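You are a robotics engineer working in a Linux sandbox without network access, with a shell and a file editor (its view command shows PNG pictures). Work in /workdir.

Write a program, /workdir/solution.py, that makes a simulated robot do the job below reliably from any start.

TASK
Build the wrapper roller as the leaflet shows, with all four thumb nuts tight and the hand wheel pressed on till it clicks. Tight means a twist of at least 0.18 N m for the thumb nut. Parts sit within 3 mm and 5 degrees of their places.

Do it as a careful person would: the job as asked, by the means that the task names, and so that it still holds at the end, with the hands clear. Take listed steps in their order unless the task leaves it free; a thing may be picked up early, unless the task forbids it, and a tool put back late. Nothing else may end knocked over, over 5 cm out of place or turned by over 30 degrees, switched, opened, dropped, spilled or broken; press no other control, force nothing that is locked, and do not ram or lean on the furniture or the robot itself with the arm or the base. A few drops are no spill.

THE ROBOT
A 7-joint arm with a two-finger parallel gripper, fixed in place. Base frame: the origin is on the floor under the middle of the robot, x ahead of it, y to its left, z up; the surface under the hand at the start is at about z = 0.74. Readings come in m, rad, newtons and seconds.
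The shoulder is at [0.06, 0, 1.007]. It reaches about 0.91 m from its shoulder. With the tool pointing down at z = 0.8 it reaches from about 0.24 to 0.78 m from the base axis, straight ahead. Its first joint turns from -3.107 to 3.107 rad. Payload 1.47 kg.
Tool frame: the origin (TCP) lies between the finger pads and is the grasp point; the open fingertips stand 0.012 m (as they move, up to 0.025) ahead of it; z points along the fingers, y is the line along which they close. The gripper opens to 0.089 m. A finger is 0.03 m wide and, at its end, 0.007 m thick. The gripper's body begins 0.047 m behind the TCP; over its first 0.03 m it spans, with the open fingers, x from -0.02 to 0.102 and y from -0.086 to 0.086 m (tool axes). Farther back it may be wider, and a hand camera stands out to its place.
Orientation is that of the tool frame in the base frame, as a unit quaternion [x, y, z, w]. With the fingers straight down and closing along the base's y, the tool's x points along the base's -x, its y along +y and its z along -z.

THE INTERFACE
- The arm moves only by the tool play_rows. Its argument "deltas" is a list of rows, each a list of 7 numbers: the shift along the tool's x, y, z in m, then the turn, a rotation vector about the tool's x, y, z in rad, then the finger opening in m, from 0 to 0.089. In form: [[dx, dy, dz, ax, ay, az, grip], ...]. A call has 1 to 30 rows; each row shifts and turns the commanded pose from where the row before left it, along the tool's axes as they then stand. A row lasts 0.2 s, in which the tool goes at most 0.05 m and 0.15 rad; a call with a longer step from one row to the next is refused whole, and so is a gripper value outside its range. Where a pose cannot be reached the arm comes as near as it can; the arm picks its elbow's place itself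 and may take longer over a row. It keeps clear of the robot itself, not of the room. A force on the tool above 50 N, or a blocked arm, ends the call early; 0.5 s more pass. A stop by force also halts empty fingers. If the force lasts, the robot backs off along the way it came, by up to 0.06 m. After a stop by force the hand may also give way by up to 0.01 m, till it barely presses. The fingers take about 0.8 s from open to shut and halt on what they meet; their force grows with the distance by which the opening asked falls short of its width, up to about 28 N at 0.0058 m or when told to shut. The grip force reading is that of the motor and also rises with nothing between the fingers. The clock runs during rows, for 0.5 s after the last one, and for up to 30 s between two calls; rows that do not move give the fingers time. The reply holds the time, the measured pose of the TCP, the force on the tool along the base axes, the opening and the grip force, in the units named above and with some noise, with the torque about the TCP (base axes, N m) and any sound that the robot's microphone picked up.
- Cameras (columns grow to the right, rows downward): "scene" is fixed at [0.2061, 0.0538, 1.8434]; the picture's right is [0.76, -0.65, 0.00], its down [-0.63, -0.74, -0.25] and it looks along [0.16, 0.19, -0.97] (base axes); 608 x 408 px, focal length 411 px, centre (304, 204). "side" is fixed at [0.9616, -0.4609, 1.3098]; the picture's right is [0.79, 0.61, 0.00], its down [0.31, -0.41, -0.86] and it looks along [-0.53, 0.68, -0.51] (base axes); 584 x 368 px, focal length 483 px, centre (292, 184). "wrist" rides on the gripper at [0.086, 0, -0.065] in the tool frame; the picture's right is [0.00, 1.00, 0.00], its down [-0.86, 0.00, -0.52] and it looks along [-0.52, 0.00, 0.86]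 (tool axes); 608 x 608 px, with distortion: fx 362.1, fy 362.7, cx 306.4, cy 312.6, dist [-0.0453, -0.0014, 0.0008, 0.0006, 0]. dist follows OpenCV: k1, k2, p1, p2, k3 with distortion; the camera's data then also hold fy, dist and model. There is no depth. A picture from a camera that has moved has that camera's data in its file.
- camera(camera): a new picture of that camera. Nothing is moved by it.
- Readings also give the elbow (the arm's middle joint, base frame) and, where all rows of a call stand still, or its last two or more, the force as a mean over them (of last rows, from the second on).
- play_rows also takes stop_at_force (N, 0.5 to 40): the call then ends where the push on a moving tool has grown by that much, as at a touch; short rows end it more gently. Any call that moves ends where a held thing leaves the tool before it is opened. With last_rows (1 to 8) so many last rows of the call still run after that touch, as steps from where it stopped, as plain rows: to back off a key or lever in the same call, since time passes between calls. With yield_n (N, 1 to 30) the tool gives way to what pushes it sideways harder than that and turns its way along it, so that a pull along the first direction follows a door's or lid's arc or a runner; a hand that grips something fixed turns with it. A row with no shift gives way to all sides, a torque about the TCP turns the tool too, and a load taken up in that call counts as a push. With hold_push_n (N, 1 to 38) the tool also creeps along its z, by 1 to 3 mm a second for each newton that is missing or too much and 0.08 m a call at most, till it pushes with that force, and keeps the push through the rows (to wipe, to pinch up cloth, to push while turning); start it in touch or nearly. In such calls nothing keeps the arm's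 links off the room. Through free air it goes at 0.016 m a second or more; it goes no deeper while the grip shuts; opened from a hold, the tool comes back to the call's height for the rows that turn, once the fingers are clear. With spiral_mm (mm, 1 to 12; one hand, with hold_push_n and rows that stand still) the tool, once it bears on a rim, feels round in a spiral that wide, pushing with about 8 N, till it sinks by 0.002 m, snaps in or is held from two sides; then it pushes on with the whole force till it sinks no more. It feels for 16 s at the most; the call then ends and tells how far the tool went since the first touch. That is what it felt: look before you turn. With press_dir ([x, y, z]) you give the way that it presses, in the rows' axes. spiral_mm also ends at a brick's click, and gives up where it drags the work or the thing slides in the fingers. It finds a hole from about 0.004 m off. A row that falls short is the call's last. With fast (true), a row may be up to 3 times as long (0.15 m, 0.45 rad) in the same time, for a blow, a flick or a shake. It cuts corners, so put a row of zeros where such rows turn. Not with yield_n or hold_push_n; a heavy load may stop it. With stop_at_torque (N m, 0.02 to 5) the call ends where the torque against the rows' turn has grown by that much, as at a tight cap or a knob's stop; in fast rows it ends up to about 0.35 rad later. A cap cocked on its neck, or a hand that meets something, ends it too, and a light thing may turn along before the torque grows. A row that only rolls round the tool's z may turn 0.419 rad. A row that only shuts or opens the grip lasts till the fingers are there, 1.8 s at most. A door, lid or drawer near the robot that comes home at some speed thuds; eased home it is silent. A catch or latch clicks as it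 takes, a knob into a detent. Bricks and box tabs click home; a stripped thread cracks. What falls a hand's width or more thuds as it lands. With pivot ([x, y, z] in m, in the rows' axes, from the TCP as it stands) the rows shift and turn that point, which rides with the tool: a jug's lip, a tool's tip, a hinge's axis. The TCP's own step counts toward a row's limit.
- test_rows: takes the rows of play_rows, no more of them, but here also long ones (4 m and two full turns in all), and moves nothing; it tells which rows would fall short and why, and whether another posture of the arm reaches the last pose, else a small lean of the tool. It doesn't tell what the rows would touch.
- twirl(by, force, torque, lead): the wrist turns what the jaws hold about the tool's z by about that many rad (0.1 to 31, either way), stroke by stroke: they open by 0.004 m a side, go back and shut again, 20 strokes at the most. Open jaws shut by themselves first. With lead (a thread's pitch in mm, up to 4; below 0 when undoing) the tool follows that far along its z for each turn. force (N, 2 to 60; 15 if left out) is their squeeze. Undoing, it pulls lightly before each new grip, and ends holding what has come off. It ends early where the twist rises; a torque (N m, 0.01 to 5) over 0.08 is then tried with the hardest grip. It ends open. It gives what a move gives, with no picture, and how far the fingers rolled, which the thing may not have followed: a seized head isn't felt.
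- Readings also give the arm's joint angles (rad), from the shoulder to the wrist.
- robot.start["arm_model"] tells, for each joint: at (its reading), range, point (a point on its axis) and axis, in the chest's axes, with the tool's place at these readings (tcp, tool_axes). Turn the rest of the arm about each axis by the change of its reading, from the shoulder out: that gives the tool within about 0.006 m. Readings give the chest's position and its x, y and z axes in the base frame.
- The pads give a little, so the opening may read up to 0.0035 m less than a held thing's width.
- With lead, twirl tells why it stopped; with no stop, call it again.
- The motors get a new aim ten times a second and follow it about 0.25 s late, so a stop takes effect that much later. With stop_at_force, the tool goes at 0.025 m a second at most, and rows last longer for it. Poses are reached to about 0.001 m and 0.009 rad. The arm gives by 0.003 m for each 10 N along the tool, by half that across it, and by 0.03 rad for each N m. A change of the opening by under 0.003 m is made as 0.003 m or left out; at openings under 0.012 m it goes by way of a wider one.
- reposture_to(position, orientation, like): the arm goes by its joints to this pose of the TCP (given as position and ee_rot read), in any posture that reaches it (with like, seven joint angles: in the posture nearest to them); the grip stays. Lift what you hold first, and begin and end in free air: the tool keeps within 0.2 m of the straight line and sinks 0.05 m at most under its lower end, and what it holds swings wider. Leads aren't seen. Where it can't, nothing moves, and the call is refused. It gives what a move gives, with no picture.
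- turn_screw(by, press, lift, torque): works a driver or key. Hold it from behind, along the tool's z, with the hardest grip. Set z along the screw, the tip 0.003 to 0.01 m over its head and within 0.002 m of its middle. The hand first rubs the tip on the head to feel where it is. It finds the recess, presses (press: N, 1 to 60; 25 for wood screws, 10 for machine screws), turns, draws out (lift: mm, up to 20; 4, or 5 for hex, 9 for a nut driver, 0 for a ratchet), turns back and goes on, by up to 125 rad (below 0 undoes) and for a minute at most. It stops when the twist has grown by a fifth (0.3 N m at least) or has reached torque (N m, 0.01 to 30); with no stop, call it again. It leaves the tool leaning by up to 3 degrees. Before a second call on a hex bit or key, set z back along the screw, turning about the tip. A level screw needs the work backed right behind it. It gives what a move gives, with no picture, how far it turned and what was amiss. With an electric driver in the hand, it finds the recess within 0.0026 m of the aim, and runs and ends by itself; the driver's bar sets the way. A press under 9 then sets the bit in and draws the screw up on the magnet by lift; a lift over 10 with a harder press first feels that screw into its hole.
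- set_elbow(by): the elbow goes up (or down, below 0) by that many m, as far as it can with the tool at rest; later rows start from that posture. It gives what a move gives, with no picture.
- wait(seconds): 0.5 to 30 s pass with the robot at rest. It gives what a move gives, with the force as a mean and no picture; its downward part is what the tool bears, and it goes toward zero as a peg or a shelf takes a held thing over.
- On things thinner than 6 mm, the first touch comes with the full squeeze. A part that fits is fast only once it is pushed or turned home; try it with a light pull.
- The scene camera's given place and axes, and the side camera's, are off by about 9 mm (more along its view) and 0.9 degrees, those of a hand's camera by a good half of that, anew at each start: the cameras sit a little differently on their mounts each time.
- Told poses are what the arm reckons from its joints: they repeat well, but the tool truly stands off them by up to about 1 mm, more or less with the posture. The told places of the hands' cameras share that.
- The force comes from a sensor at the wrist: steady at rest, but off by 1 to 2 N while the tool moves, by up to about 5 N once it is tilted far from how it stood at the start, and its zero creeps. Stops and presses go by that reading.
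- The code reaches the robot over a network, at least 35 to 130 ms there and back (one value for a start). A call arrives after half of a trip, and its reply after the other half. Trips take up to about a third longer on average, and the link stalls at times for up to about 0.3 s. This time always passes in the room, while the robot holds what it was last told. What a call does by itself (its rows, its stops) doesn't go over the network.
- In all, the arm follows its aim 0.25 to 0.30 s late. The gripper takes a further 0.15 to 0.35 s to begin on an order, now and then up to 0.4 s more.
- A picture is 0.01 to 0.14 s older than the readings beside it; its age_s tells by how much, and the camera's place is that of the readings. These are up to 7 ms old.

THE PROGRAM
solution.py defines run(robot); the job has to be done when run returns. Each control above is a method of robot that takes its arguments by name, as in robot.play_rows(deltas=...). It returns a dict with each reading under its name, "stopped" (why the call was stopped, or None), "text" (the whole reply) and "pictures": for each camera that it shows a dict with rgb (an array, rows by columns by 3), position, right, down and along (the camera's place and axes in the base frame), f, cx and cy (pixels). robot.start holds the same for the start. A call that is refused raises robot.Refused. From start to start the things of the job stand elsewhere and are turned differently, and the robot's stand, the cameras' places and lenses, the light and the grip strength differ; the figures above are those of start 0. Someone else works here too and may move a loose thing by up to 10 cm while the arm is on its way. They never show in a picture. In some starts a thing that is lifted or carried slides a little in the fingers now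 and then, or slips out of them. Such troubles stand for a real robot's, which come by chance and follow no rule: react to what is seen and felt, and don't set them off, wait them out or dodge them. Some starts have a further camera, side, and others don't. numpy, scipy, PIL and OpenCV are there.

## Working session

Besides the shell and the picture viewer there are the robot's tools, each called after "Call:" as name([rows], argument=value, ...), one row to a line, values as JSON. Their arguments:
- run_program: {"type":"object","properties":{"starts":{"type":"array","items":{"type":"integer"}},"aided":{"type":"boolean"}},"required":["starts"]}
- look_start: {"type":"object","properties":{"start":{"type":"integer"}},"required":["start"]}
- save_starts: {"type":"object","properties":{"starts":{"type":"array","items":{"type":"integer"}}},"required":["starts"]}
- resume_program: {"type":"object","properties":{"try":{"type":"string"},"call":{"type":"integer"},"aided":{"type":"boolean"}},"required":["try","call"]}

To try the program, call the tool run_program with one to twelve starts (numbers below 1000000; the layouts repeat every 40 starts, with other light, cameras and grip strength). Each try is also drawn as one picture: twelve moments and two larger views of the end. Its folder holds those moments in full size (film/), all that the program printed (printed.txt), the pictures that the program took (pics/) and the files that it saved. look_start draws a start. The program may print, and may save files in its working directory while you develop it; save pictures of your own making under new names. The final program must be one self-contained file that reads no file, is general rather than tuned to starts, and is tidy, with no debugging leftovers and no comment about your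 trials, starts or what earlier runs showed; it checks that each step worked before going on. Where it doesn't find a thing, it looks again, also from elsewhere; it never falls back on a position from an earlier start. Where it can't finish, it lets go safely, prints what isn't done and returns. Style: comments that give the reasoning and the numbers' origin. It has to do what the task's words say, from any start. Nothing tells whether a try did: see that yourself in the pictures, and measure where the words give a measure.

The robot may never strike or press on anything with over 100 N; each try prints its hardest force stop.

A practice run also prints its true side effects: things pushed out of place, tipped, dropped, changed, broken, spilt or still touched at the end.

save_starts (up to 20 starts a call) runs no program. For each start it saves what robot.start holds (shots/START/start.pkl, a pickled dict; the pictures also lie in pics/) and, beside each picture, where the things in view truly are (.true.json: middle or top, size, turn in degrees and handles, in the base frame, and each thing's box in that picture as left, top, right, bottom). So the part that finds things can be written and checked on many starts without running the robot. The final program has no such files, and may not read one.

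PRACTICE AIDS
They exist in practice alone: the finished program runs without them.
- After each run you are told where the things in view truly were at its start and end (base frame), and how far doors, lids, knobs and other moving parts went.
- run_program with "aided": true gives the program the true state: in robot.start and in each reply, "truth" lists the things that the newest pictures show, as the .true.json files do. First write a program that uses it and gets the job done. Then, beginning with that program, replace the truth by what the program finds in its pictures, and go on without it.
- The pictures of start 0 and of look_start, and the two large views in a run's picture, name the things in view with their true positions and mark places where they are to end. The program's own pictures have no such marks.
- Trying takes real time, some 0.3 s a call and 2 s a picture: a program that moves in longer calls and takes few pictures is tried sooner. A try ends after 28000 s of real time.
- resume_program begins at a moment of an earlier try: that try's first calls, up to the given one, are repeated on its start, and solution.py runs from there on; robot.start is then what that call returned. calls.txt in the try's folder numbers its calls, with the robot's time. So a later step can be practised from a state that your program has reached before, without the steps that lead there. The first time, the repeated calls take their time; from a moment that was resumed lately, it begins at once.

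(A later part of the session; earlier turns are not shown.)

```bash
cd /workdir; cat src/45_plan.py
```

```text
# --------------------------------------------------------------------------
# Planning: which hold, which way, which view
# --------------------------------------------------------------------------

AMPLE = 12.0            # more room than this brings nothing
SPARE_REACH = 6.0       # nearer to full stretch the arm gets sluggish
GAPE = 12.0             # the fingers open this much wider than what they take
LEAST_DIP = 0.46        # the tool points at least 27 degrees under the level
NO_POINTS = np.zeros((0, 3))


class Obstacles:
    """Points that the hand keeps away from. Near the things that it works
    on (`close`), whose place is known best, 6 mm less will do."""

    def __init__(self, things, strangers, close=()):
        skins = [t.skin() for t in things] + [strangers]
        slack = [6.0 if t in close else -4.0 if t.kind is LEAFLET else 0.0 for t in things] + [3.0]
        order = np.argsort(np.vstack(skins)[:, 2])
        self.points, self.slack = np.vstack(skins)[order], np.repeat(slack, [len(X) for X in skins])[order]

    def room(self, tool, boxes):
        """The least gap between the hand's boxes and anything else."""
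        if tool[2, 2] > -0.9:
            boxes = np.vstack([boxes, arm_boxes(tool)])
        lowest = floor_gap(tool, boxes)
        first = np.searchsorted(self.points[:, 2], lowest - 25)
        P, slack, room = apply(inv(tool), self.points[first:]), self.slack[first:], min(25, 3 * (lowest - TABLE))
        low, high = boxes[:, 0::2], boxes[:, 1::2]
        near = ((P > low.min(0) - 25) & (P < high.max(0) + 25)).all(1)
        gaps = np.maximum(low - P[near, None], P[near, None] - high).max(2).min(1) + slack[near]
        return gaps.min(initial=room)

    def merit(self, tools, boxes, need):
        """The room at the tightest of some poses; None if it or the reach falls short."""
        least = AMPLE
        if tools[0][2, 2] > -LEAST_DIP or any(spare_reach(tool) < SPARE_REACH for tool in tools):
            return None
        for tool in tools:
            least = min(least, self.room(tool, boxes))
            if least < need:
                return None
        return least


def best(options):
    """Of pairs of merit and choice, the best that has a merit; else None."""
    return max((o for o in options if o and o[0] is not None), key=lambda o: o[0], default=None)


def best_turn(kind, T, hold, way, gape, obstacles, need):
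    """The merit of the best among a part's like poses, and the tool's pose for it."""
    found, tools = None, [(cost, T @ turn @ hold.tool) for turn, cost in kind.alike]
    # Other things being equal, keep the wrist in the middle of its roll.
    tools = [(cost + 0.3 * abs(polar(tool)[5]), tool) for cost, tool in tools if tool[2, 2] < -LEAST_DIP]
    for cost, tool in sorted(tools, key=lambda o: o[0]):
        if found and found[0] >= AMPLE - cost:
            break
        merit = obstacles.merit(way(tool), hand_boxes(hold.width + gape), need)
        found = best([found, merit and (merit - cost, tool)])
    return found


def pick_way(tool):
    return [tool, shifted(tool, 25 * UP), tool @ pose(z=-35), tool @ pose(z=-70)]


def clear_of_table(T, ways):
    """Of the holds of a part at a pose over z = 0, the best for each direction of the tool."""
    found = {}
    for hold in ways:
        tool = T @ hold.tool
        if tool[2, 2] < -LEAST_DIP and floor_gap(tool, hand_boxes(hold.width)) > 2:
            found.setdefault((hold.tool[:3, :3].round(2) + 0.0).tobytes() + bytes([int(hold.width)]), hold)
    return list(found.values())


def holds_of(thing):
    if thing.upright():
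        return thing.kind.holds
    T = shifted(thing.pose, -TABLE * UP)
    return [h for h in pinches(thing.shape, T[2, :3]) if floor_gap(T @ h.tool, hand_boxes(h.width)) > 2]


def turnings(thing, ways):
    """Ways to bring a part nearer to its handiest stance, best first: the hold, the
    pose in which it is let go and the stance that it then takes. The hand leans one
    way to take it and the other way to put it; the last 14 degrees it may fall."""
    shape, up, home = thing.shape, thing.pose[2, :3], thing.kind.stances[0][2, :3]
    options = []
    for stance in thing.kind.stances:
        goal = stance[2, :3]
        if goal @ home > up @ home - 0.2:
            rest, short, shorter = (lying(shape, goal + share * up) for share in (0, 0.25, 0.4))
            falls_home = goal @ up < 0.5 and apply(shorter, shape.centre)[2] > apply(short, shape.centre)[2]
            for extra, T in enumerate([rest, short][:1 + falls_home]):
                options += [(hold.cost + extra + 8 * (T @ hold.tool)[2, 2] - 30 * goal @ home, hold, T, stance)
                            for hold in clear_of_table(T, ways)]
    return [o[1:] for o in sorted(options, key=lambda o: o[0])]


def onward_holds(kind, stance):
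    """Some holds with which the work would go on from a stance."""
    thing, home = Thing(kind, pose(z=TABLE) @ stance), kind.stances[0][2, :3]
    if stance is kind.stances[0]:
        return clear_of_table(stance, holds_of(thing))[:1]
    return [hold for hold, _, goal in turnings(thing, holds_of(thing)) if (goal - stance)[2, :3] @ home > 0.2][:4]


def seats_in_reach(F):
    """Whether an upright tool gets to every seat of a frame at this pose, with 12 mm to spare."""
    return all(any(spare_reach(shifted(F @ seat @ turn @ hold.tool, 15 * UP)) > 12
                   for hold in kind.holds[:2] if hold.tool[2, 2] < -0.999 for turn, cost in kind.alike if not cost)
               for kind, seat in STEPS)


class Plan:
    """Take the thing with the tool at `grasp`, and bring it to `goal`: a pose
    in the frame's axes, or on the table for a stop on the way."""

    def __init__(self, thing, hold, grasp, release, frame=None):
        self.thing, self.hold, self.final = thing, hold, frame is not None
        self.in_hand = inv(grasp) @ thing.pose
        self.goal = (inv(frame) if self.final else np.eye(4)) @ release @ self.in_hand

    def follow(self, tool):
        self.thing.pose = tool @ self.in_hand
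        return self.thing


class Planner:
    def __init__(self, sight):
        self.sight = sight
        self.strangers = NO_POINTS
        self.patch = None           # where the parts were laid out: surely table

    def obstacles(self, but=None, close=()):
        return Obstacles([t for t in self.sight.things if t is not but], self.strangers, close)

    def built(self, thing):
        return self.obstacles(thing, [t for t in self.sight.things if t.seat is not None])

    def direct(self, thing, frame, seat, need):
        """The best plan that brings the thing to its seat in one go."""
        kind, chosen = thing.kind, None
        if not thing.upright() and thing.pose[2, :3] @ kind.stances[0][2, :3] < 0.97:
            return None
        around, built = self.obstacles(close=[thing, thing.stand]), self.built(thing)
        entry = frame.pose[:3, :3] @ kind.entry
        ways = holds_of(thing)
        for hold in ways if thing.upright() else clear_of_table(kind.stances[0], ways):
            if chosen and chosen[0] >= 2 * AMPLE - hold.cost:
                break
            put = best_turn(kind, frame.pose @ seat, hold, lambda T: [shifted(T, k * entry) for k in (0, 0.3, 0.6, 1)],
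                            1, built, 4.5)
            take = put and best_turn(kind, thing.pose, hold, pick_way, GAPE, around, need)
            if take:
                chosen = best([chosen, (take[0] + put[0] - hold.cost, Plan(thing, hold, take[1], put[1], frame.pose))])
        return chosen and chosen[1]

    def spots(self, thing, avoid):
        """Free places on the table within easy reach, the near and roomy ones first."""
        X = np.stack(np.meshgrid(steps(-300, 800, 15), steps(-700, 700, 15), [TABLE]), -1).reshape(-1, 3)
        radius = norm(X[:, :2] - SHOULDER[:2], axis=1)
        X = X[(self.patch.depth(X) > thing.shape.radius) & (radius > 360) & (radius < 660)]
        points = np.vstack([self.obstacles(thing).points, avoid])
        gaps = cKDTree(points[:, :2]).query(X[:, :2])[0] - thing.shape.radius
        order = np.argsort(norm(X - thing.middle(), axis=1) / 30 - gaps.clip(None, 60))
        return X[order[gaps[order] > 0]][:80:5]

    def put_down(self, thing, hold, grasp, rest, stance, onward, spots):
        """A plan that lets the thing go at one of the spots, turned so that it can be taken again."""
        around, boxes = self.obstacles(thing), hand_boxes(hold.width + GAPE)
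        for spot in spots:
            places = [pose(*spot, yaw) @ pose(*-apply(rest, thing.shape.middle)[:2]) for yaw in steps(0, 6, 0.3)]
            found = None
            for place in sorted(places, key=lambda P: abs(polar(P @ rest @ hold.tool)[5])):
                release = place @ rest @ hold.tool
                if around.merit(pick_way(release), boxes, 5):
                    again = best(best_turn(thing.kind, place @ stance, h, pick_way, GAPE, around, 5) for h in onward)
                    found = best([found, (again and again[0] if onward else 0, release)])
                if found and found[0] > AMPLE - 1:
                    break
            if found:
                return Plan(thing, hold, grasp, found[1])
        return None

    def relay(self, thing, need, avoid=NO_POINTS):
        """A plan that sets the thing down where and how it is easier to take."""
        around, spots, onward = self.obstacles(close=[thing, thing.stand]), self.spots(thing, avoid), {}
        for hold, rest, stance in turnings(thing, holds_of(thing)):
            take = best_turn(thing.kind, thing.pose, hold, pick_way, GAPE, around, need)
            if take:
                if id(stance) not in onward:
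                    onward[id(stance)] = onward_holds(thing.kind, stance)
                plan = self.put_down(thing, hold, take[1], rest, stance, onward[id(stance)], spots)
                if plan:
                    return plan
        return None

    def put_away(self, held):
        """A plan that gets a part out of the hand, however it sits there."""
        thing, spots = held.thing, self.spots(held.thing, NO_POINTS)
        hold = Hold(inv(held.in_hand), held.hold.point, held.hold.width, 0)
        plans = (self.put_down(thing, hold, thing.pose @ hold.tool, rest, stance, onward, spots)
                 for _, rest, stance in turnings(thing, [hold]) + [(hold, lying(thing.shape, thing.pose[2, :3]), None)]
                 for onward in ([] if stance is None else onward_holds(thing.kind, stance), []))
        return next(filter(None, plans), None)

    def route(self, start, goal, opening, load=None):
        """The lowest swing that keeps the hand and its load clear of everything."""
        around, boxes = self.obstacles(load), hand_boxes(round(opening))
        if load:
            corners = apply(inv(start) @ load.pose, load.shape.corners)
            boxes = np.vstack([boxes, np.c_[corners.min(0), corners.max(0)].ravel()])
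        lowest, options = max(start[2, 3], goal[2, 3]), []
        for height, radius in itertools.product(steps(lowest, max(lowest, 1150), 20), (1e3, 560)):
            way = swing(start, goal, height, radius)
            room = min(around.room(between(A, B, share), boxes)
                       for A, B in zip(way, way[1:] + way[-1:]) for share in (0, 0.5))
            if room > 18:
                return way
            options.append((room - height / 50, way))
        return best(options)[1]

    def eyes(self, target, distance, tilts, headings):
        """Poses within reach and clear of everything from which the camera looks at a point."""
        around, boxes, mount = self.obstacles(), hand_boxes(WIDEST), self.sight.mount
        for heading, tilt in itertools.product(np.radians(headings), np.radians(tilts)):
            tool = downward([0, 0, 0], azimuth_of(target) + heading, tilt)
            tool = shifted(tool, target - apply(tool @ mount, [0, 0, distance]))
            if spare_reach(tool) > 10 and around.room(tool, boxes) > 15:
                yield tool
```

```bash
cd /workdir; cat src/50_job.py; cat src/x_log.py
```

```text
# --------------------------------------------------------------------------
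# The job
# --------------------------------------------------------------------------

# The pads fix a held part across the fingers; along them it can slide and swing.
IN_HAND = np.array([3, 0.4, 3, 0.005, 0.06, 0.008])
# The arm's own error of about 1 mm shows as a shift of the frame.
FRAME_SPREAD = np.array([2, 2, 0.7, 1e-4, 1e-4, 0.01])


class Unfinished(Exception):
    """The job cannot be carried on."""


def camera_pose(picture):
    axes = Rotation.from_matrix(np.c_[picture['right'], picture['down'], picture['along']])
    return rigid(axes.as_matrix(), 1e3 * np.array(picture['position']))


class Job:
    def __init__(self, robot):
        self.robot, self.arm = robot, Arm(robot)
        self.sight = Sight(inv(self.arm.pose) @ camera_pose(robot.start['pictures']['wrist']))
        self.planner = Planner(self.sight)
        self.frame = None
        self.held = None        # the plan whose part is in the hand

    # ---- Looking round

    def go(self, goal):
        load = self.held and self.held.follow(self.arm.aim)
        self.arm.travel(self.planner.route(self.arm.aim, goal, self.arm.opening, load), goal)

    def look(self, tool=None):
        if tool is not None:
            self.go(tool)
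        self.arm.rest()
        picture = self.robot.camera(camera='wrist')['pictures']['wrist']
        self.view = View(picture, camera_pose(picture) @ inv(self.sight.told_mount), self.arm.opening)
        if self.held:
            self.held.follow(self.view.tool)
        return self.view

    def ring(self, radius, azimuths, tilt):
        """Views from 400 mm over the table, along a circle round the robot."""
        views = []
        for azimuth in azimuths:
            tool = downward([0, 0, 0], azimuth + np.pi, np.radians(tilt))
            eye = apply(pose(*SHOULDER[:2], TABLE + 400, azimuth), [radius, 0, 0])
            views.append(self.look(shifted(tool, eye - apply(tool, self.sight.mount[:3, 3]))))
        return views

    def overview(self, offset=0.0):
        """An inner ring over the whole table, an outer one round the red frame."""
        self.arm.fingers(WIDEST)
        views = self.ring(420, np.radians(offset + np.arange(100, -71, -34)), -22)
        centre = self.frame.middle() if self.frame else self.sight.middle_of('red', views)
        return views + self.ring(600, azimuth_of(centre) + np.radians(offset + np.arange(-42, 55, 24)), -26)

    def views_of(self, target, distance, headings):
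        tilts = (0, -10, 10, -20, 20, -30)
        eyes = [next(self.planner.eyes(target, distance, tilts, [heading]), None) for heading in headings]
        return [self.look(tool) for tool in eyes if tool is not None]

    def survey(self):
        """Finds the frame and learns from it how the camera really sits on the hand."""
        sight, views = self.sight, []
        for offset in (0, -15):
            views += self.overview(offset)
            self.frame = sight.find_frame(views)
            if self.frame:
                break
        else:
            raise Unfinished('the frame was not found')
        self.frame.seat = pose()
        sight.things.append(self.frame)
        sight.things += sight.find(LEAFLET, views, 1.15 * self.frame.middle(), 300, colour=0.15)[:1]
        near = self.views_of(self.frame.pose[:3, 3] + 60 * UP, 240, (300, 240, 180, 120, 60))
        sight.fit(self.frame, views + near, LEVEL, WIDE_SEARCH[1:], calibrate=True)
        self.take_stock(views)
        if any(len(self.of_kind(kind)) < kind.count for kind in PARTS):
            views += self.overview(-15)
            self.take_stock(views)
        laid_out = np.vstack([t.skin() for t in sight.things if t.kind is not LEAFLET])
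        self.planner.patch = patch(laid_out)
        self.planner.strangers = sight.strangers(views, patch(np.vstack([laid_out, [0, 0, 0]])))

    def of_kind(self, kind):
        return [t for t in self.sight.things if t.kind is kind]

    def take_stock(self, views, centre=None, reach=560, kinds=PARTS):
        """Looks in the views for every part whose place is not known."""
        centre = 0.9 * self.frame.middle() if centre is None else centre
        for kind in kinds:
            missing = kind.count - len(self.of_kind(kind))
            for thing in self.sight.find(kind, views, centre, reach)[:missing] if missing else []:
                self.sight.things.append(thing)
                if kind.stand:
                    thing.stand = Thing(Kind('stand', 1, None, kind.stand), thing.pose)
                    self.sight.things.append(thing.stand)

    def search(self, thing):
        """A part is not where it was: looks round that place, then everywhere."""
        kind, centre = thing.kind, np.r_[thing.middle()[:2], TABLE]
        self.sight.things.remove(thing)
        self.arm.fingers(WIDEST)
        self.take_stock(self.views_of(centre, 340, (240, 180, 120)), centre, 200, [kind])
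        if len(self.of_kind(kind)) < kind.count:
            self.take_stock(self.overview())

    def see_frame(self, view):
        frame = self.frame
        frame.pose = pose(*frame.pose[:2, 3], TABLE, yaw_of(frame.pose))
        self.sight.fit(frame, [view], FRAME_SPREAD, WIDE_SEARCH[2:])
        for thing in self.sight.things:
            if thing.seat is not None:
                thing.pose = frame.pose @ thing.seat

    def see_load(self, view):
        plan = self.held
        axes = view.tool @ pose(*plan.hold.point)
        self.sight.fit(plan.thing, [view], IN_HAND, WIDE_SEARCH[2:], axes)
        plan.in_hand = inv(view.tool) @ plan.thing.pose

    # ---- Taking and putting

    def choose(self, kind, seat):
        things = [t for t in self.of_kind(kind) if t.seat is None]
        for need in (5, 1.5):
            plans = itertools.chain((self.planner.direct(t, self.frame, seat, need) for t in things),
                                    (self.planner.relay(t, need) for t in things))
            plan = next(filter(None, plans), None)
            if plan:
                return plan
        raise Unfinished(f'no {kind.name} can be taken')

    def take(self, plan):
        arm, thing, width = self.arm, plan.thing, plan.hold.width
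        arm.fingers(width + GAPE)
        expected = thing.middle()
        view = self.look(within_reach(thing.pose @ inv(plan.in_hand) @ pose(z=-90)))
        self.sight.fit(thing, [view], reaches=WIDE_SEARCH[2:])
        if self.sight.support(thing, [view]) < 0.35 or norm(thing.middle() - expected) > 6:
            self.search(thing)
            raise Setback(f'the {thing.kind.name} was not at its place')
        grasp = thing.pose @ inv(plan.in_hand)
        arm.move(grasp @ pose(z=-35))
        arm.settle(grasp @ pose(z=-35))
        arm.move(grasp, step=10, stop_at_force=6)
        arm.fingers(0)
        if not -4 < arm.opening - width < 2:
            raise Setback(f'the fingers missed the {thing.kind.name}')
        self.held = plan
        arm.move(shifted(arm.aim, 25 * UP), step=10)

    def lower(self, goal, along, force=8):
        """Moves on till the touch; returns how far the tool stands short of the goal."""
        self.arm.feel(shifted(goal, 3 * along), step=5, stop_at_force=force)
        return (goal[:3, 3] - self.arm.pose[:3, 3]) @ along

    def release(self, gape):
        self.arm.fingers(self.held.hold.width + gape)
        self.held = None

    def set_down(self, plan):
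        self.see_load(self.look(shifted(plan.goal @ inv(plan.in_hand), 30 * UP)))
        goal = plan.goal @ inv(plan.in_hand)
        self.arm.move(shifted(goal, 12 * UP))
        self.lower(goal, -UP, 4)
        self.release(GAPE)
        plan.thing.pose = plan.goal
        self.arm.move(self.arm.aim @ pose(z=-35), step=15)

    def insert(self, plan, seat):
        arm, thing, kind = self.arm, plan.thing, plan.thing.kind
        entry = self.frame.pose[:3, :3] @ kind.entry
        along = -entry / norm(entry)

        def goal():
            return self.frame.pose @ plan.goal @ inv(plan.in_hand)

        self.go(within_reach(shifted(goal(), entry + 25 * UP)))
        for _ in range(2):
            view = self.look()
            self.see_frame(view)
            self.see_load(view)
            arm.move(shifted(goal(), entry), step=10, stop_at_force=6)
        arm.settle(shifted(goal(), entry))
        arm.heard = ''
        for _ in range(3):
            short = self.lower(goal(), along, 12 if kind is WHEEL else 8)
            if short < 2.5 or (kind is BRASS and short < 18) or 'snap' in arm.heard:
                break
            arm.spiral(along)
        else:
            raise Setback(f'the {kind.name} did not go home')
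        self.release(3.5 if kind is FEED else 6)
        thing.seat, thing.pose = seat, self.frame.pose @ seat
        if kind is NUT:
            self.tighten(thing)
        arm.move(shifted(arm.aim, (40 if kind is WHEEL else kind.entry[2] + 12) * UP), step=15)

    def tighten(self, nut):
        arm = self.arm

        def over_stud(tips, heading):
            place = apply(self.frame.pose, [*nut.seat[:2, 3], tips + tip_length(26)])
            return downward(place, heading)

        heading = yaw_of(arm.pose) + np.pi
        arm.fingers(38)
        for _ in range(5):
            arm.move(*arc(polar(arm.aim), polar(over_stud(141.7, heading))))
            arm.settle(over_stud(141.7, heading))
            if arm.twirl(4 * np.pi, 0.25):
                break
        headings = yaw_of(self.frame.pose) + np.radians([90, 270]) + 0.22
        heading = min(headings, key=lambda h: abs(polar(over_stud(134, h))[5] + 0.2))
        arm.move(*arc(polar(arm.aim), polar(over_stud(142, heading))))
        arm.settle(over_stud(142, heading))
        arm.move(over_stud(133.5, heading), step=5, stop_at_force=5)
        arm.fingers(0)
        zero, trace = arm.reply['ft_torque'][2], []
        for _ in range(10):
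            arm.move(arm.aim @ spin([0, 0, 0.045]))
            trace.append(round(arm.reply['ft_torque'][2] - zero, 2))
            if trace[-1] > 0.26:
                break
        _w('    torque', trace)
        arm.fingers(36)
        nut.seat = shifted(nut.seat, -6 * UP)
        nut.pose = self.frame.pose @ nut.seat

    def back_off(self):
        arm = self.arm
        if self.held and arm.opening < self.held.hold.width - 5:
            thing, self.held = self.held.follow(arm.pose), None
            arm.feel(shifted(arm.aim, 40 * UP), step=10)
            self.search(thing)
        elif self.held:
            raise Unfinished('a part is still in the hand')
        else:
            arm.fingers(max(arm.grip, arm.opening + 6))
            arm.feel(shifted(arm.aim, 60 * UP), step=10)

    def build_in(self, kind, seat):
        for _ in range(6):
            try:
                plan = self.choose(kind, seat)
                self.take(plan)
                if plan.final:
                    return self.insert(plan, seat)
                self.set_down(plan)
            except Setback as setback:
                print(setback)
                self.back_off()
        raise Unfinished(f'the {kind.name} could not be built in')


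def run(robot):
    job = Job(robot)
    try:
        job.survey()
        for kind, seat in STEPS:
            job.build_in(kind, seat)
    except Unfinished as reason:
        print(f'Not done: {reason}.')
    job.arm.feel(within_reach(shifted(job.arm.aim, 80 * UP)))
SKIP=True


import time as _time, pickle as _pickle, traceback as _tb
_log=open('log.txt','w'); _S=dict(job=None,pic=0,truth=None,n=0); _print=print
def _w(*a):
    j=_S['job']; _print('t%4.0f c%3d'%(j.arm.reply['time'],_S['n']) if j else '',*a,file=_log,flush=True)
def print(*a): _w('PRINT',*a); _print(*a)
def _v(T): return '[%.1f %.1f %.1f | %.1f %.1f %.1f]'%(*T[:3,3],*np.degrees(rotvec(T)))
def _rel(T):
    j=_S['job']; return inv(j.frame.pose)@T if j.frame else T
def _state():
    a=_S['job'].arm; r=a.reply; F=_rel(rigid(np.eye(3)))[:3,:3]
    ex=[l.replace('the force on the tool changed by as much as was asked','TOUCH').split('; the commanded')[0] for l in r['text'].split('\n') if not l.startswith(('time','position','ee_rot','wrist_force','mean force','ft_torque','opening','grasp_force','joint','elbow','chest','truth'))]
    return '%s F%s T%s o%.1f g%.0f q7 %.1f %s'%(np.round(_rel(a.pose)[:3,3],1).tolist(),np.round(F@r['wrist_force'],1).tolist(),np.round(F@r['ft_torque'],2).tolist(),a.opening,r['grasp_force'],r['joint angles'][6],' | '.join(ex))
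def _wrap(cls,name,before=None,after=None):
    if not hasattr(cls,name): return
    f=getattr(cls,name)
    def g(self,*a,**k):
        c=before(self,*a,**k) if before else None
        r=f(self,*a,**k)
        if after: after(self,r,c,*a,**k)
        return r
    setattr(cls,name,g)
class _Robot:
    def __init__(s,r): s.r=r; s.start=r.start; s.Refused=r.Refused
    def __getattr__(s,n):
        def g(**k):
            r=getattr(s.r,n)(**k); _S['n']+=1
            if n=='camera': _S['pic']+=1; _S['truth']=r.get('truth')
            return r
        return g
def _init(s,r,c,robot): _S['job']=s
_wrap(Job,'__init__',after=_init)
def _read(s,r,c,reply):
    if _S['job'] and (reply['stopped'] or 'heard' in reply['text']): _w('    stop',_state())
_wrap(Arm,'read',after=_read)
_wrap(Arm,'fingers',after=lambda s,r,c,o:o==0 and _w('    shut',_state()))
_wrap(Arm,'twirl',after=lambda s,r,c,*a:r or _w('    twirl',_state()))
def _sv(s,r,c):
    _w('survey: frame',_v(s.frame.pose),'mount',_v(inv(s.sight.told_mount)@s.sight.mount),'strangers',len(s.planner.strangers))
    _w('  ',' '.join('%s %.2f'%(t.kind.name[:5],t.support) for t in s.sight.things if hasattr(t,'support')))
_wrap(Job,'survey',after=_sv)
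_states=[]
def _look(s,r,c,*a):
    _states.append(dict(pic=_S['pic'],tool=r.tool,opening=s.arm.opening,mount=s.sight.mount,told=s.sight.told_mount,truth=_S['truth'],call=_S['n'],
        things=[(t.kind.name,t.pose,t.seat is not None,bool(s.held and s.held.thing is t)) for t in s.sight.things]))
_wrap(Job,'look',after=_look)
def _true(t):
    c=t.middle(); o=[(norm(1e3*np.array(k['centre'])-c),k) for k in _S['truth'] or [] if t.kind.name.split()[-1] in k['name']]
    if not o: return ''
    k=min(o,key=lambda x:x[0])[1]; return 'true-est %s'%np.round(_rel(np.eye(4))[:3,:3]@(1e3*np.array(k['centre'])-c),1).tolist()
_wrap(Job,'see_frame',before=lambda s,v:s.frame.pose,after=lambda s,r,c,v:_w('    frame p%d'%_S['pic'],_v(inv(c)@s.frame.pose),'%.2f'%s.sight.support(s.frame,[v])))
def _sl(s,r,c,v):
    p=s.held; A=pose(*p.hold.point); _w('    load  p%d'%_S['pic'],_v(inv(A)@p.in_hand@inv(c)@A),'%.2f'%s.sight.support(p.thing,[v]),'o%.1f'%s.arm.opening,_true(p.thing))
_wrap(Job,'see_load',before=lambda s,v:s.held.in_hand,after=_sl)
_wrap(Job,'take',before=lambda s,p:_w('TAKE',p.thing.kind.name,'final' if p.final else 'RELAY','hold',p.thing.kind.holds.index(p.hold),np.round(p.thing.pose[:3,3]).tolist()))
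_wrap(Job,'lower',after=lambda s,r,c,*a:_w('    short %.1f'%r))
_wrap(Job,'search',before=lambda s,t:_w('SEARCH',t.kind.name,_v(t.pose),'p%d'%_S['pic'],_true(t)),after=lambda s,r,c,t:_w('    now',[_v(x.pose) for x in s.of_kind(t.kind) if x.seat is None]))
_run=run
def run(robot):
    t0=_time.process_time()
    try: _run(_Robot(robot))
    except Exception: _w(_tb.format_exc()); _print('CRASH',_tb.format_exc()[-300:])
    _w('END cpu %.0f'%(_time.process_time()-t0)); _pickle.dump(_states,open('states.pkl','wb'))
_bi=Job.build_in
def _bi2(s,k,seat):
    try: _bi(s,k,seat)
    except Unfinished as e:
        _w('SKIP',e)
        if s.held: raise
if SKIP: Job.build_in=_bi2
```

View /workdir/start0/pics/000_scene.png

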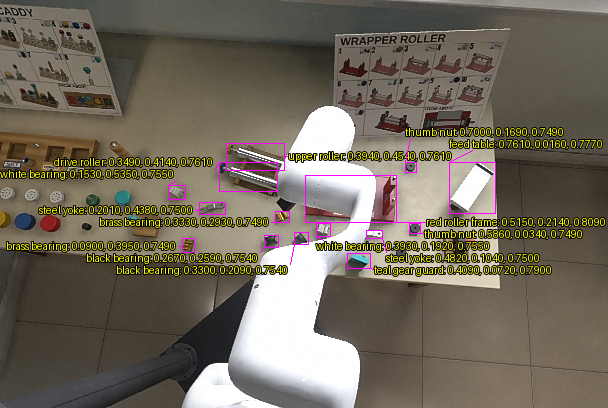

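```bash
cd /workdir; ls runs runs/022* ; ls runs/022*/* | head -40; cat t8.py; cat t6.py; cat rv.py; cat lg.sh; cat mk.sh; cat dv.py
```

```text
runs:
002_start0
003_start0
004_start5
005_start0
006_start0
007_start0
008_start0
009_start0
010_start0
011_start0
012_start0
013_start0
014_start0
015_start0
016_start0
016_start1
017_start0
017_start1
018_start1
019_start0
019_start1
019_start2
019_start3
019_start4
019_start5
019_start6
019_start7
019_start8
019_start9
020_start10
020_start11
020_start12
020_start13
020_start14
020_start15
020_start16
020_start17
020_start18
020_start19
021_start0
021_start1
022_start2
022_start3
022_start4
022_start5
022_start6
022_start7

runs/022_start2:
calls.txt
film
film.png
log.txt
pics
printed.txt
solution.py
states.pkl

runs/022_start3:
calls.txt
film
film.png
log.txt
pics
printed.txt
solution.py
states.pkl

runs/022_start4:
calls.txt
film
film.png
log.txt
pics
printed.txt
solution.py
states.pkl

runs/022_start5:
calls.txt
film
film.png
log.txt
pics
printed.txt
solution.py
states.pkl

runs/022_start6:
calls.txt
film
film.png
log.txt
pics
printed.txt
solution.py
states.pkl

runs/022_start7:
calls.txt
film
film.png
log.txt
pics
printed.txt
solution.py
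states.pkl
runs/022_start2/calls.txt
runs/022_start2/film.png
runs/022_start2/log.txt
runs/022_start2/printed.txt
runs/022_start2/solution.py
runs/022_start2/states.pkl
runs/022_start3/calls.txt
runs/022_start3/film.png
runs/022_start3/log.txt
runs/022_start3/printed.txt
runs/022_start3/solution.py
runs/022_start3/states.pkl
runs/022_start4/calls.txt
runs/022_start4/film.png
runs/022_start4/log.txt
runs/022_start4/printed.txt
runs/022_start4/solution.py
runs/022_start4/states.pkl
runs/022_start5/calls.txt
runs/022_start5/film.png
runs/022_start5/log.txt
runs/022_start5/printed.txt
runs/022_start5/solution.py
runs/022_start5/states.pkl
runs/022_start6/calls.txt
runs/022_start6/film.png
runs/022_start6/log.txt
runs/022_start6/printed.txt
runs/022_start6/solution.py
runs/022_start6/states.pkl
runs/022_start7/calls.txt
runs/022_start7/film.png
runs/022_start7/log.txt
runs/022_start7/printed.txt
runs/022_start7/solution.py
runs/022_start7/states.pkl

runs/022_start2/film:
00_0s.png
01_47s.png
from t6 import *
cv2.setNumThreads(1)
rng=np.random.default_rng(int(sys.argv[1]))
def lean(T): return np.degrees(np.arccos(-T[2,2].clip(-1,1)))
for name in sys.argv[2:]:
  k=[k for k in PARTS if name in k.name][0]
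  for st in k.stances[(k is not WHEEL):]:
    s=int(rng.integers(0,9)); S,P=world(s); f=S.things[0]; t0=time.time()
    for kk,seat in STEPS:
        c=[t for t in S.things if t.kind is kk and t.seat is None]
        if kk is k: break
        if c: c[0].seat=seat; c[0].pose=f.pose@seat
    t=c[0]; t.stand=None; sp=P.spots(t,NO_POINTS); t.pose=pose(*sp[rng.integers(len(sp))],rng.uniform(0,6.28))@pose(*-apply(st,t.shape.middle)[:2])@st; tag=''
    for hop in range(5):
        p=P.direct(t,f,seat,5) or P.relay(t,5) or P.direct(t,f,seat,1.5) or P.relay(t,1.5)
        if not p: tag+=' NONE'; break
        g=t.pose@inv(p.in_hand); r=(f.pose if p.final else np.eye(4))@p.goal@inv(p.in_hand)
        tag+=' %s w%.0f c%.1f %.0f>%.0f up%s;'%('D' if p.final else 'R',p.hold.width,p.hold.cost,lean(g),lean(r),np.round(p.goal[2,:3],1).tolist())
        if p.final: break
        u=p.goal[2,:3]; cand=[x@S_ for x in k.stances for S_,_ in k.alike]; x=max(cand,key=lambda x:x[2,:3]@u); R=Rotation.align_vectors([UP],[p.goal[:3,:3]@x[2,:3]])[0].as_matrix()
        T=rigid(R@p.goal[:3,:3],p.goal[:3,3]); t.pose=shifted(T,UP*(TABLE-apply(T,t.shape.corners)[:,2].min()))
    print(k.name,np.round(st[2,:3],1).tolist(),'s%d %.0fs'%(s,time.time()-t0),tag,flush=True)
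from dv import *
K={k.name:k for k in PARTS+[FRAME,LEAFLET]}
def world(s):
    th,_=pickle.load(open('v/det%d.pkl'%s,'rb')); m,F=pickle.load(open('v/cal%d.pkl'%s,'rb')); S=Sight(m); S.things=[Thing(K[n],T) for n,T in th]; S.things[0].seat=pose()
    P=Planner(S); parts=[t for t in S.things if t.kind in PARTS]; P.patch=patch(np.vstack([t.skin() for t in parts]))
    for t in parts:
        if t.kind.stand: t.stand=Thing(Kind('stand',1,None,t.kind.stand),t.pose); S.things.append(t.stand)
    return S,P
if __name__=='__main__':
  for s in map(int,sys.argv[1:]):
    S,P=world(s); f=S.things[0]; t0=time.time(); out=[]
    if s==17: f.pose=shifted(f.pose,-36*f.pose[:3,1])
    for k,seat in STEPS:
        c=[t for t in S.things if t.kind is k and t.seat is None]
        if not c: continue
        t=c[0]; tag=''
        for hop in range(2):
            p=P.direct(t,f,seat,5) or (hop==0 and P.relay(t,5)) or P.direct(t,f,seat,1.5) or P.relay(t,1.5)
            if not p: tag+='NONE'; break
            tag+='%s%d/%.0f'%('D' if p.final else 'R',k.holds.index(p.hold),np.degrees(np.arccos(-(t.pose@inv(p.in_hand))[2,2].clip(-1,1))))
            if p.final: break
            t.pose=p.goal
        t.seat=seat; t.pose=f.pose@seat; out.append(k.name[:3]+':'+tag.replace('D0/0','.'))
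    print(s,'%.0fs'%(time.time()-t0),' '.join(out),flush=True)
"replay helpers for logged runs"
from dv import *
K={k.name:k for k in PARTS+[FRAME,LEAFLET]}
class Run:
    def __init__(s,folder):
        s.d='/workdir/runs/'+folder; s.st=pickle.load(open(s.d+'/states.pkl','rb')); s.pics=sorted(glob.glob(s.d+'/pics/*_wrist.png'),key=lambda f:int(f.split('/')[-1].split('_')[0]))[1:]
        s.by={x['pic']:x for x in s.st}
    def at(s,n):
        x=s.by[n]; v=View(load(s.pics[n-1]),x['tool'],x['opening']); S=Sight(x['told']); S.mount=x['mount']; held=None
        for name,T,seated,h in x['things']:
            if name=='stand': continue
            t=Thing(K[name],T); t.seat=inv(x['things'][0][1])@T if seated else None; S.things.append(t)
            if h: held=t
        return S,v,held,x
#!/bin/bash
# lg.sh folder pattern before after
grep -B${3:-3} -A${4:-3} -E "$2" /workdir/runs/$1/log.txt | sed -e 's/the tool went since the first touch/went/; s/stopped in row/row/; s/the twist at the wrist rose to the torque asked for/TORQUE/; s/; the commanded.*//; s/, / /g' | cut -c1-${W:-175}
#!/bin/bash
cd /workdir; cat src/[0-9]*.py "$@" > solution.py; python3 -m py_compile solution.py && wc -l solution.py
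"dev helpers on the recorded surveys"
import time, json, pickle, glob, sys
exec(''.join(open(f).read() for f in sorted(glob.glob('/workdir/src/[0-9]*.py'))))
from ds import *
from geo import load
from mont import montage
D=np.radians
def told(p): return rigid(Rotation.from_matrix(np.c_[p['right'],p['down'],p['along']]).as_matrix(),1e3*p['position'])
def views(s):
    known,sh=shots(s); V=[]
    for f,l in sh:
        p=load(f); v=View(p,rigid(Rotation.from_quat(l['ee_rot']).as_matrix(),1e3*np.array(l['position'])),1e3*l['opening']); v.tag=l['tag']; v.told=told(p); v.name=f; V.append(v)
    return known,V
def truth(known,name):
    out=[]
    for k in known:
        if name.split()[-1] in k['name'] and name.split()[0] in k['name']:
            c=1e3*np.array(k['centre']); T=pose(c[0],c[1],740,D(k['yaw']))
            T=T@{'frame':pose(10,-8.5),'drive roller':pose(-7.5,0,21),'upper roller':pose(3.5,0,21),'gear guard':pose(-5.7)}.get(name,pose())
            out.append(T)
    return out
def overlay(S,v,things,size=None,pad=15,r=10):
    im=v.rgb[:,:,::-1].astype(np.uint8).copy(); uv=np.vstack([v.pixels(S.edges(t,v)[1]) for t in things]+[np.zeros((0,2))])
    if size and len(uv):
        lo=uv.min(0)-pad; hi=uv.max(0)+pad; c=(lo+hi)/2; sc=size/(hi-lo).max()
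        A=np.array([[sc,0,size/2-sc*c[0]],[0,sc,size/2-sc*c[1]]]); im=cv2.warpAffine(im,A,(size,size),flags=cv2.INTER_CUBIC); uv=uv@A[:,:2].T+A[:,2]
    elif size: im=cv2.resize(im,(size,size))
    for p in uv: cv2.circle(im,(int(p[0]*16),int(p[1]*16)),r,(0,255,0),-1,cv2.LINE_AA,4)
    return im
def fmt(T): return '(%.1f %.1f %.1f %.1f)'%(*T[:3,3],np.degrees(yaw_of(T)))
def v6(T): return np.round(np.r_[T[:3,3],np.degrees(rotvec(T))],2)
np.set_printoptions(suppress=True,linewidth=170)
```

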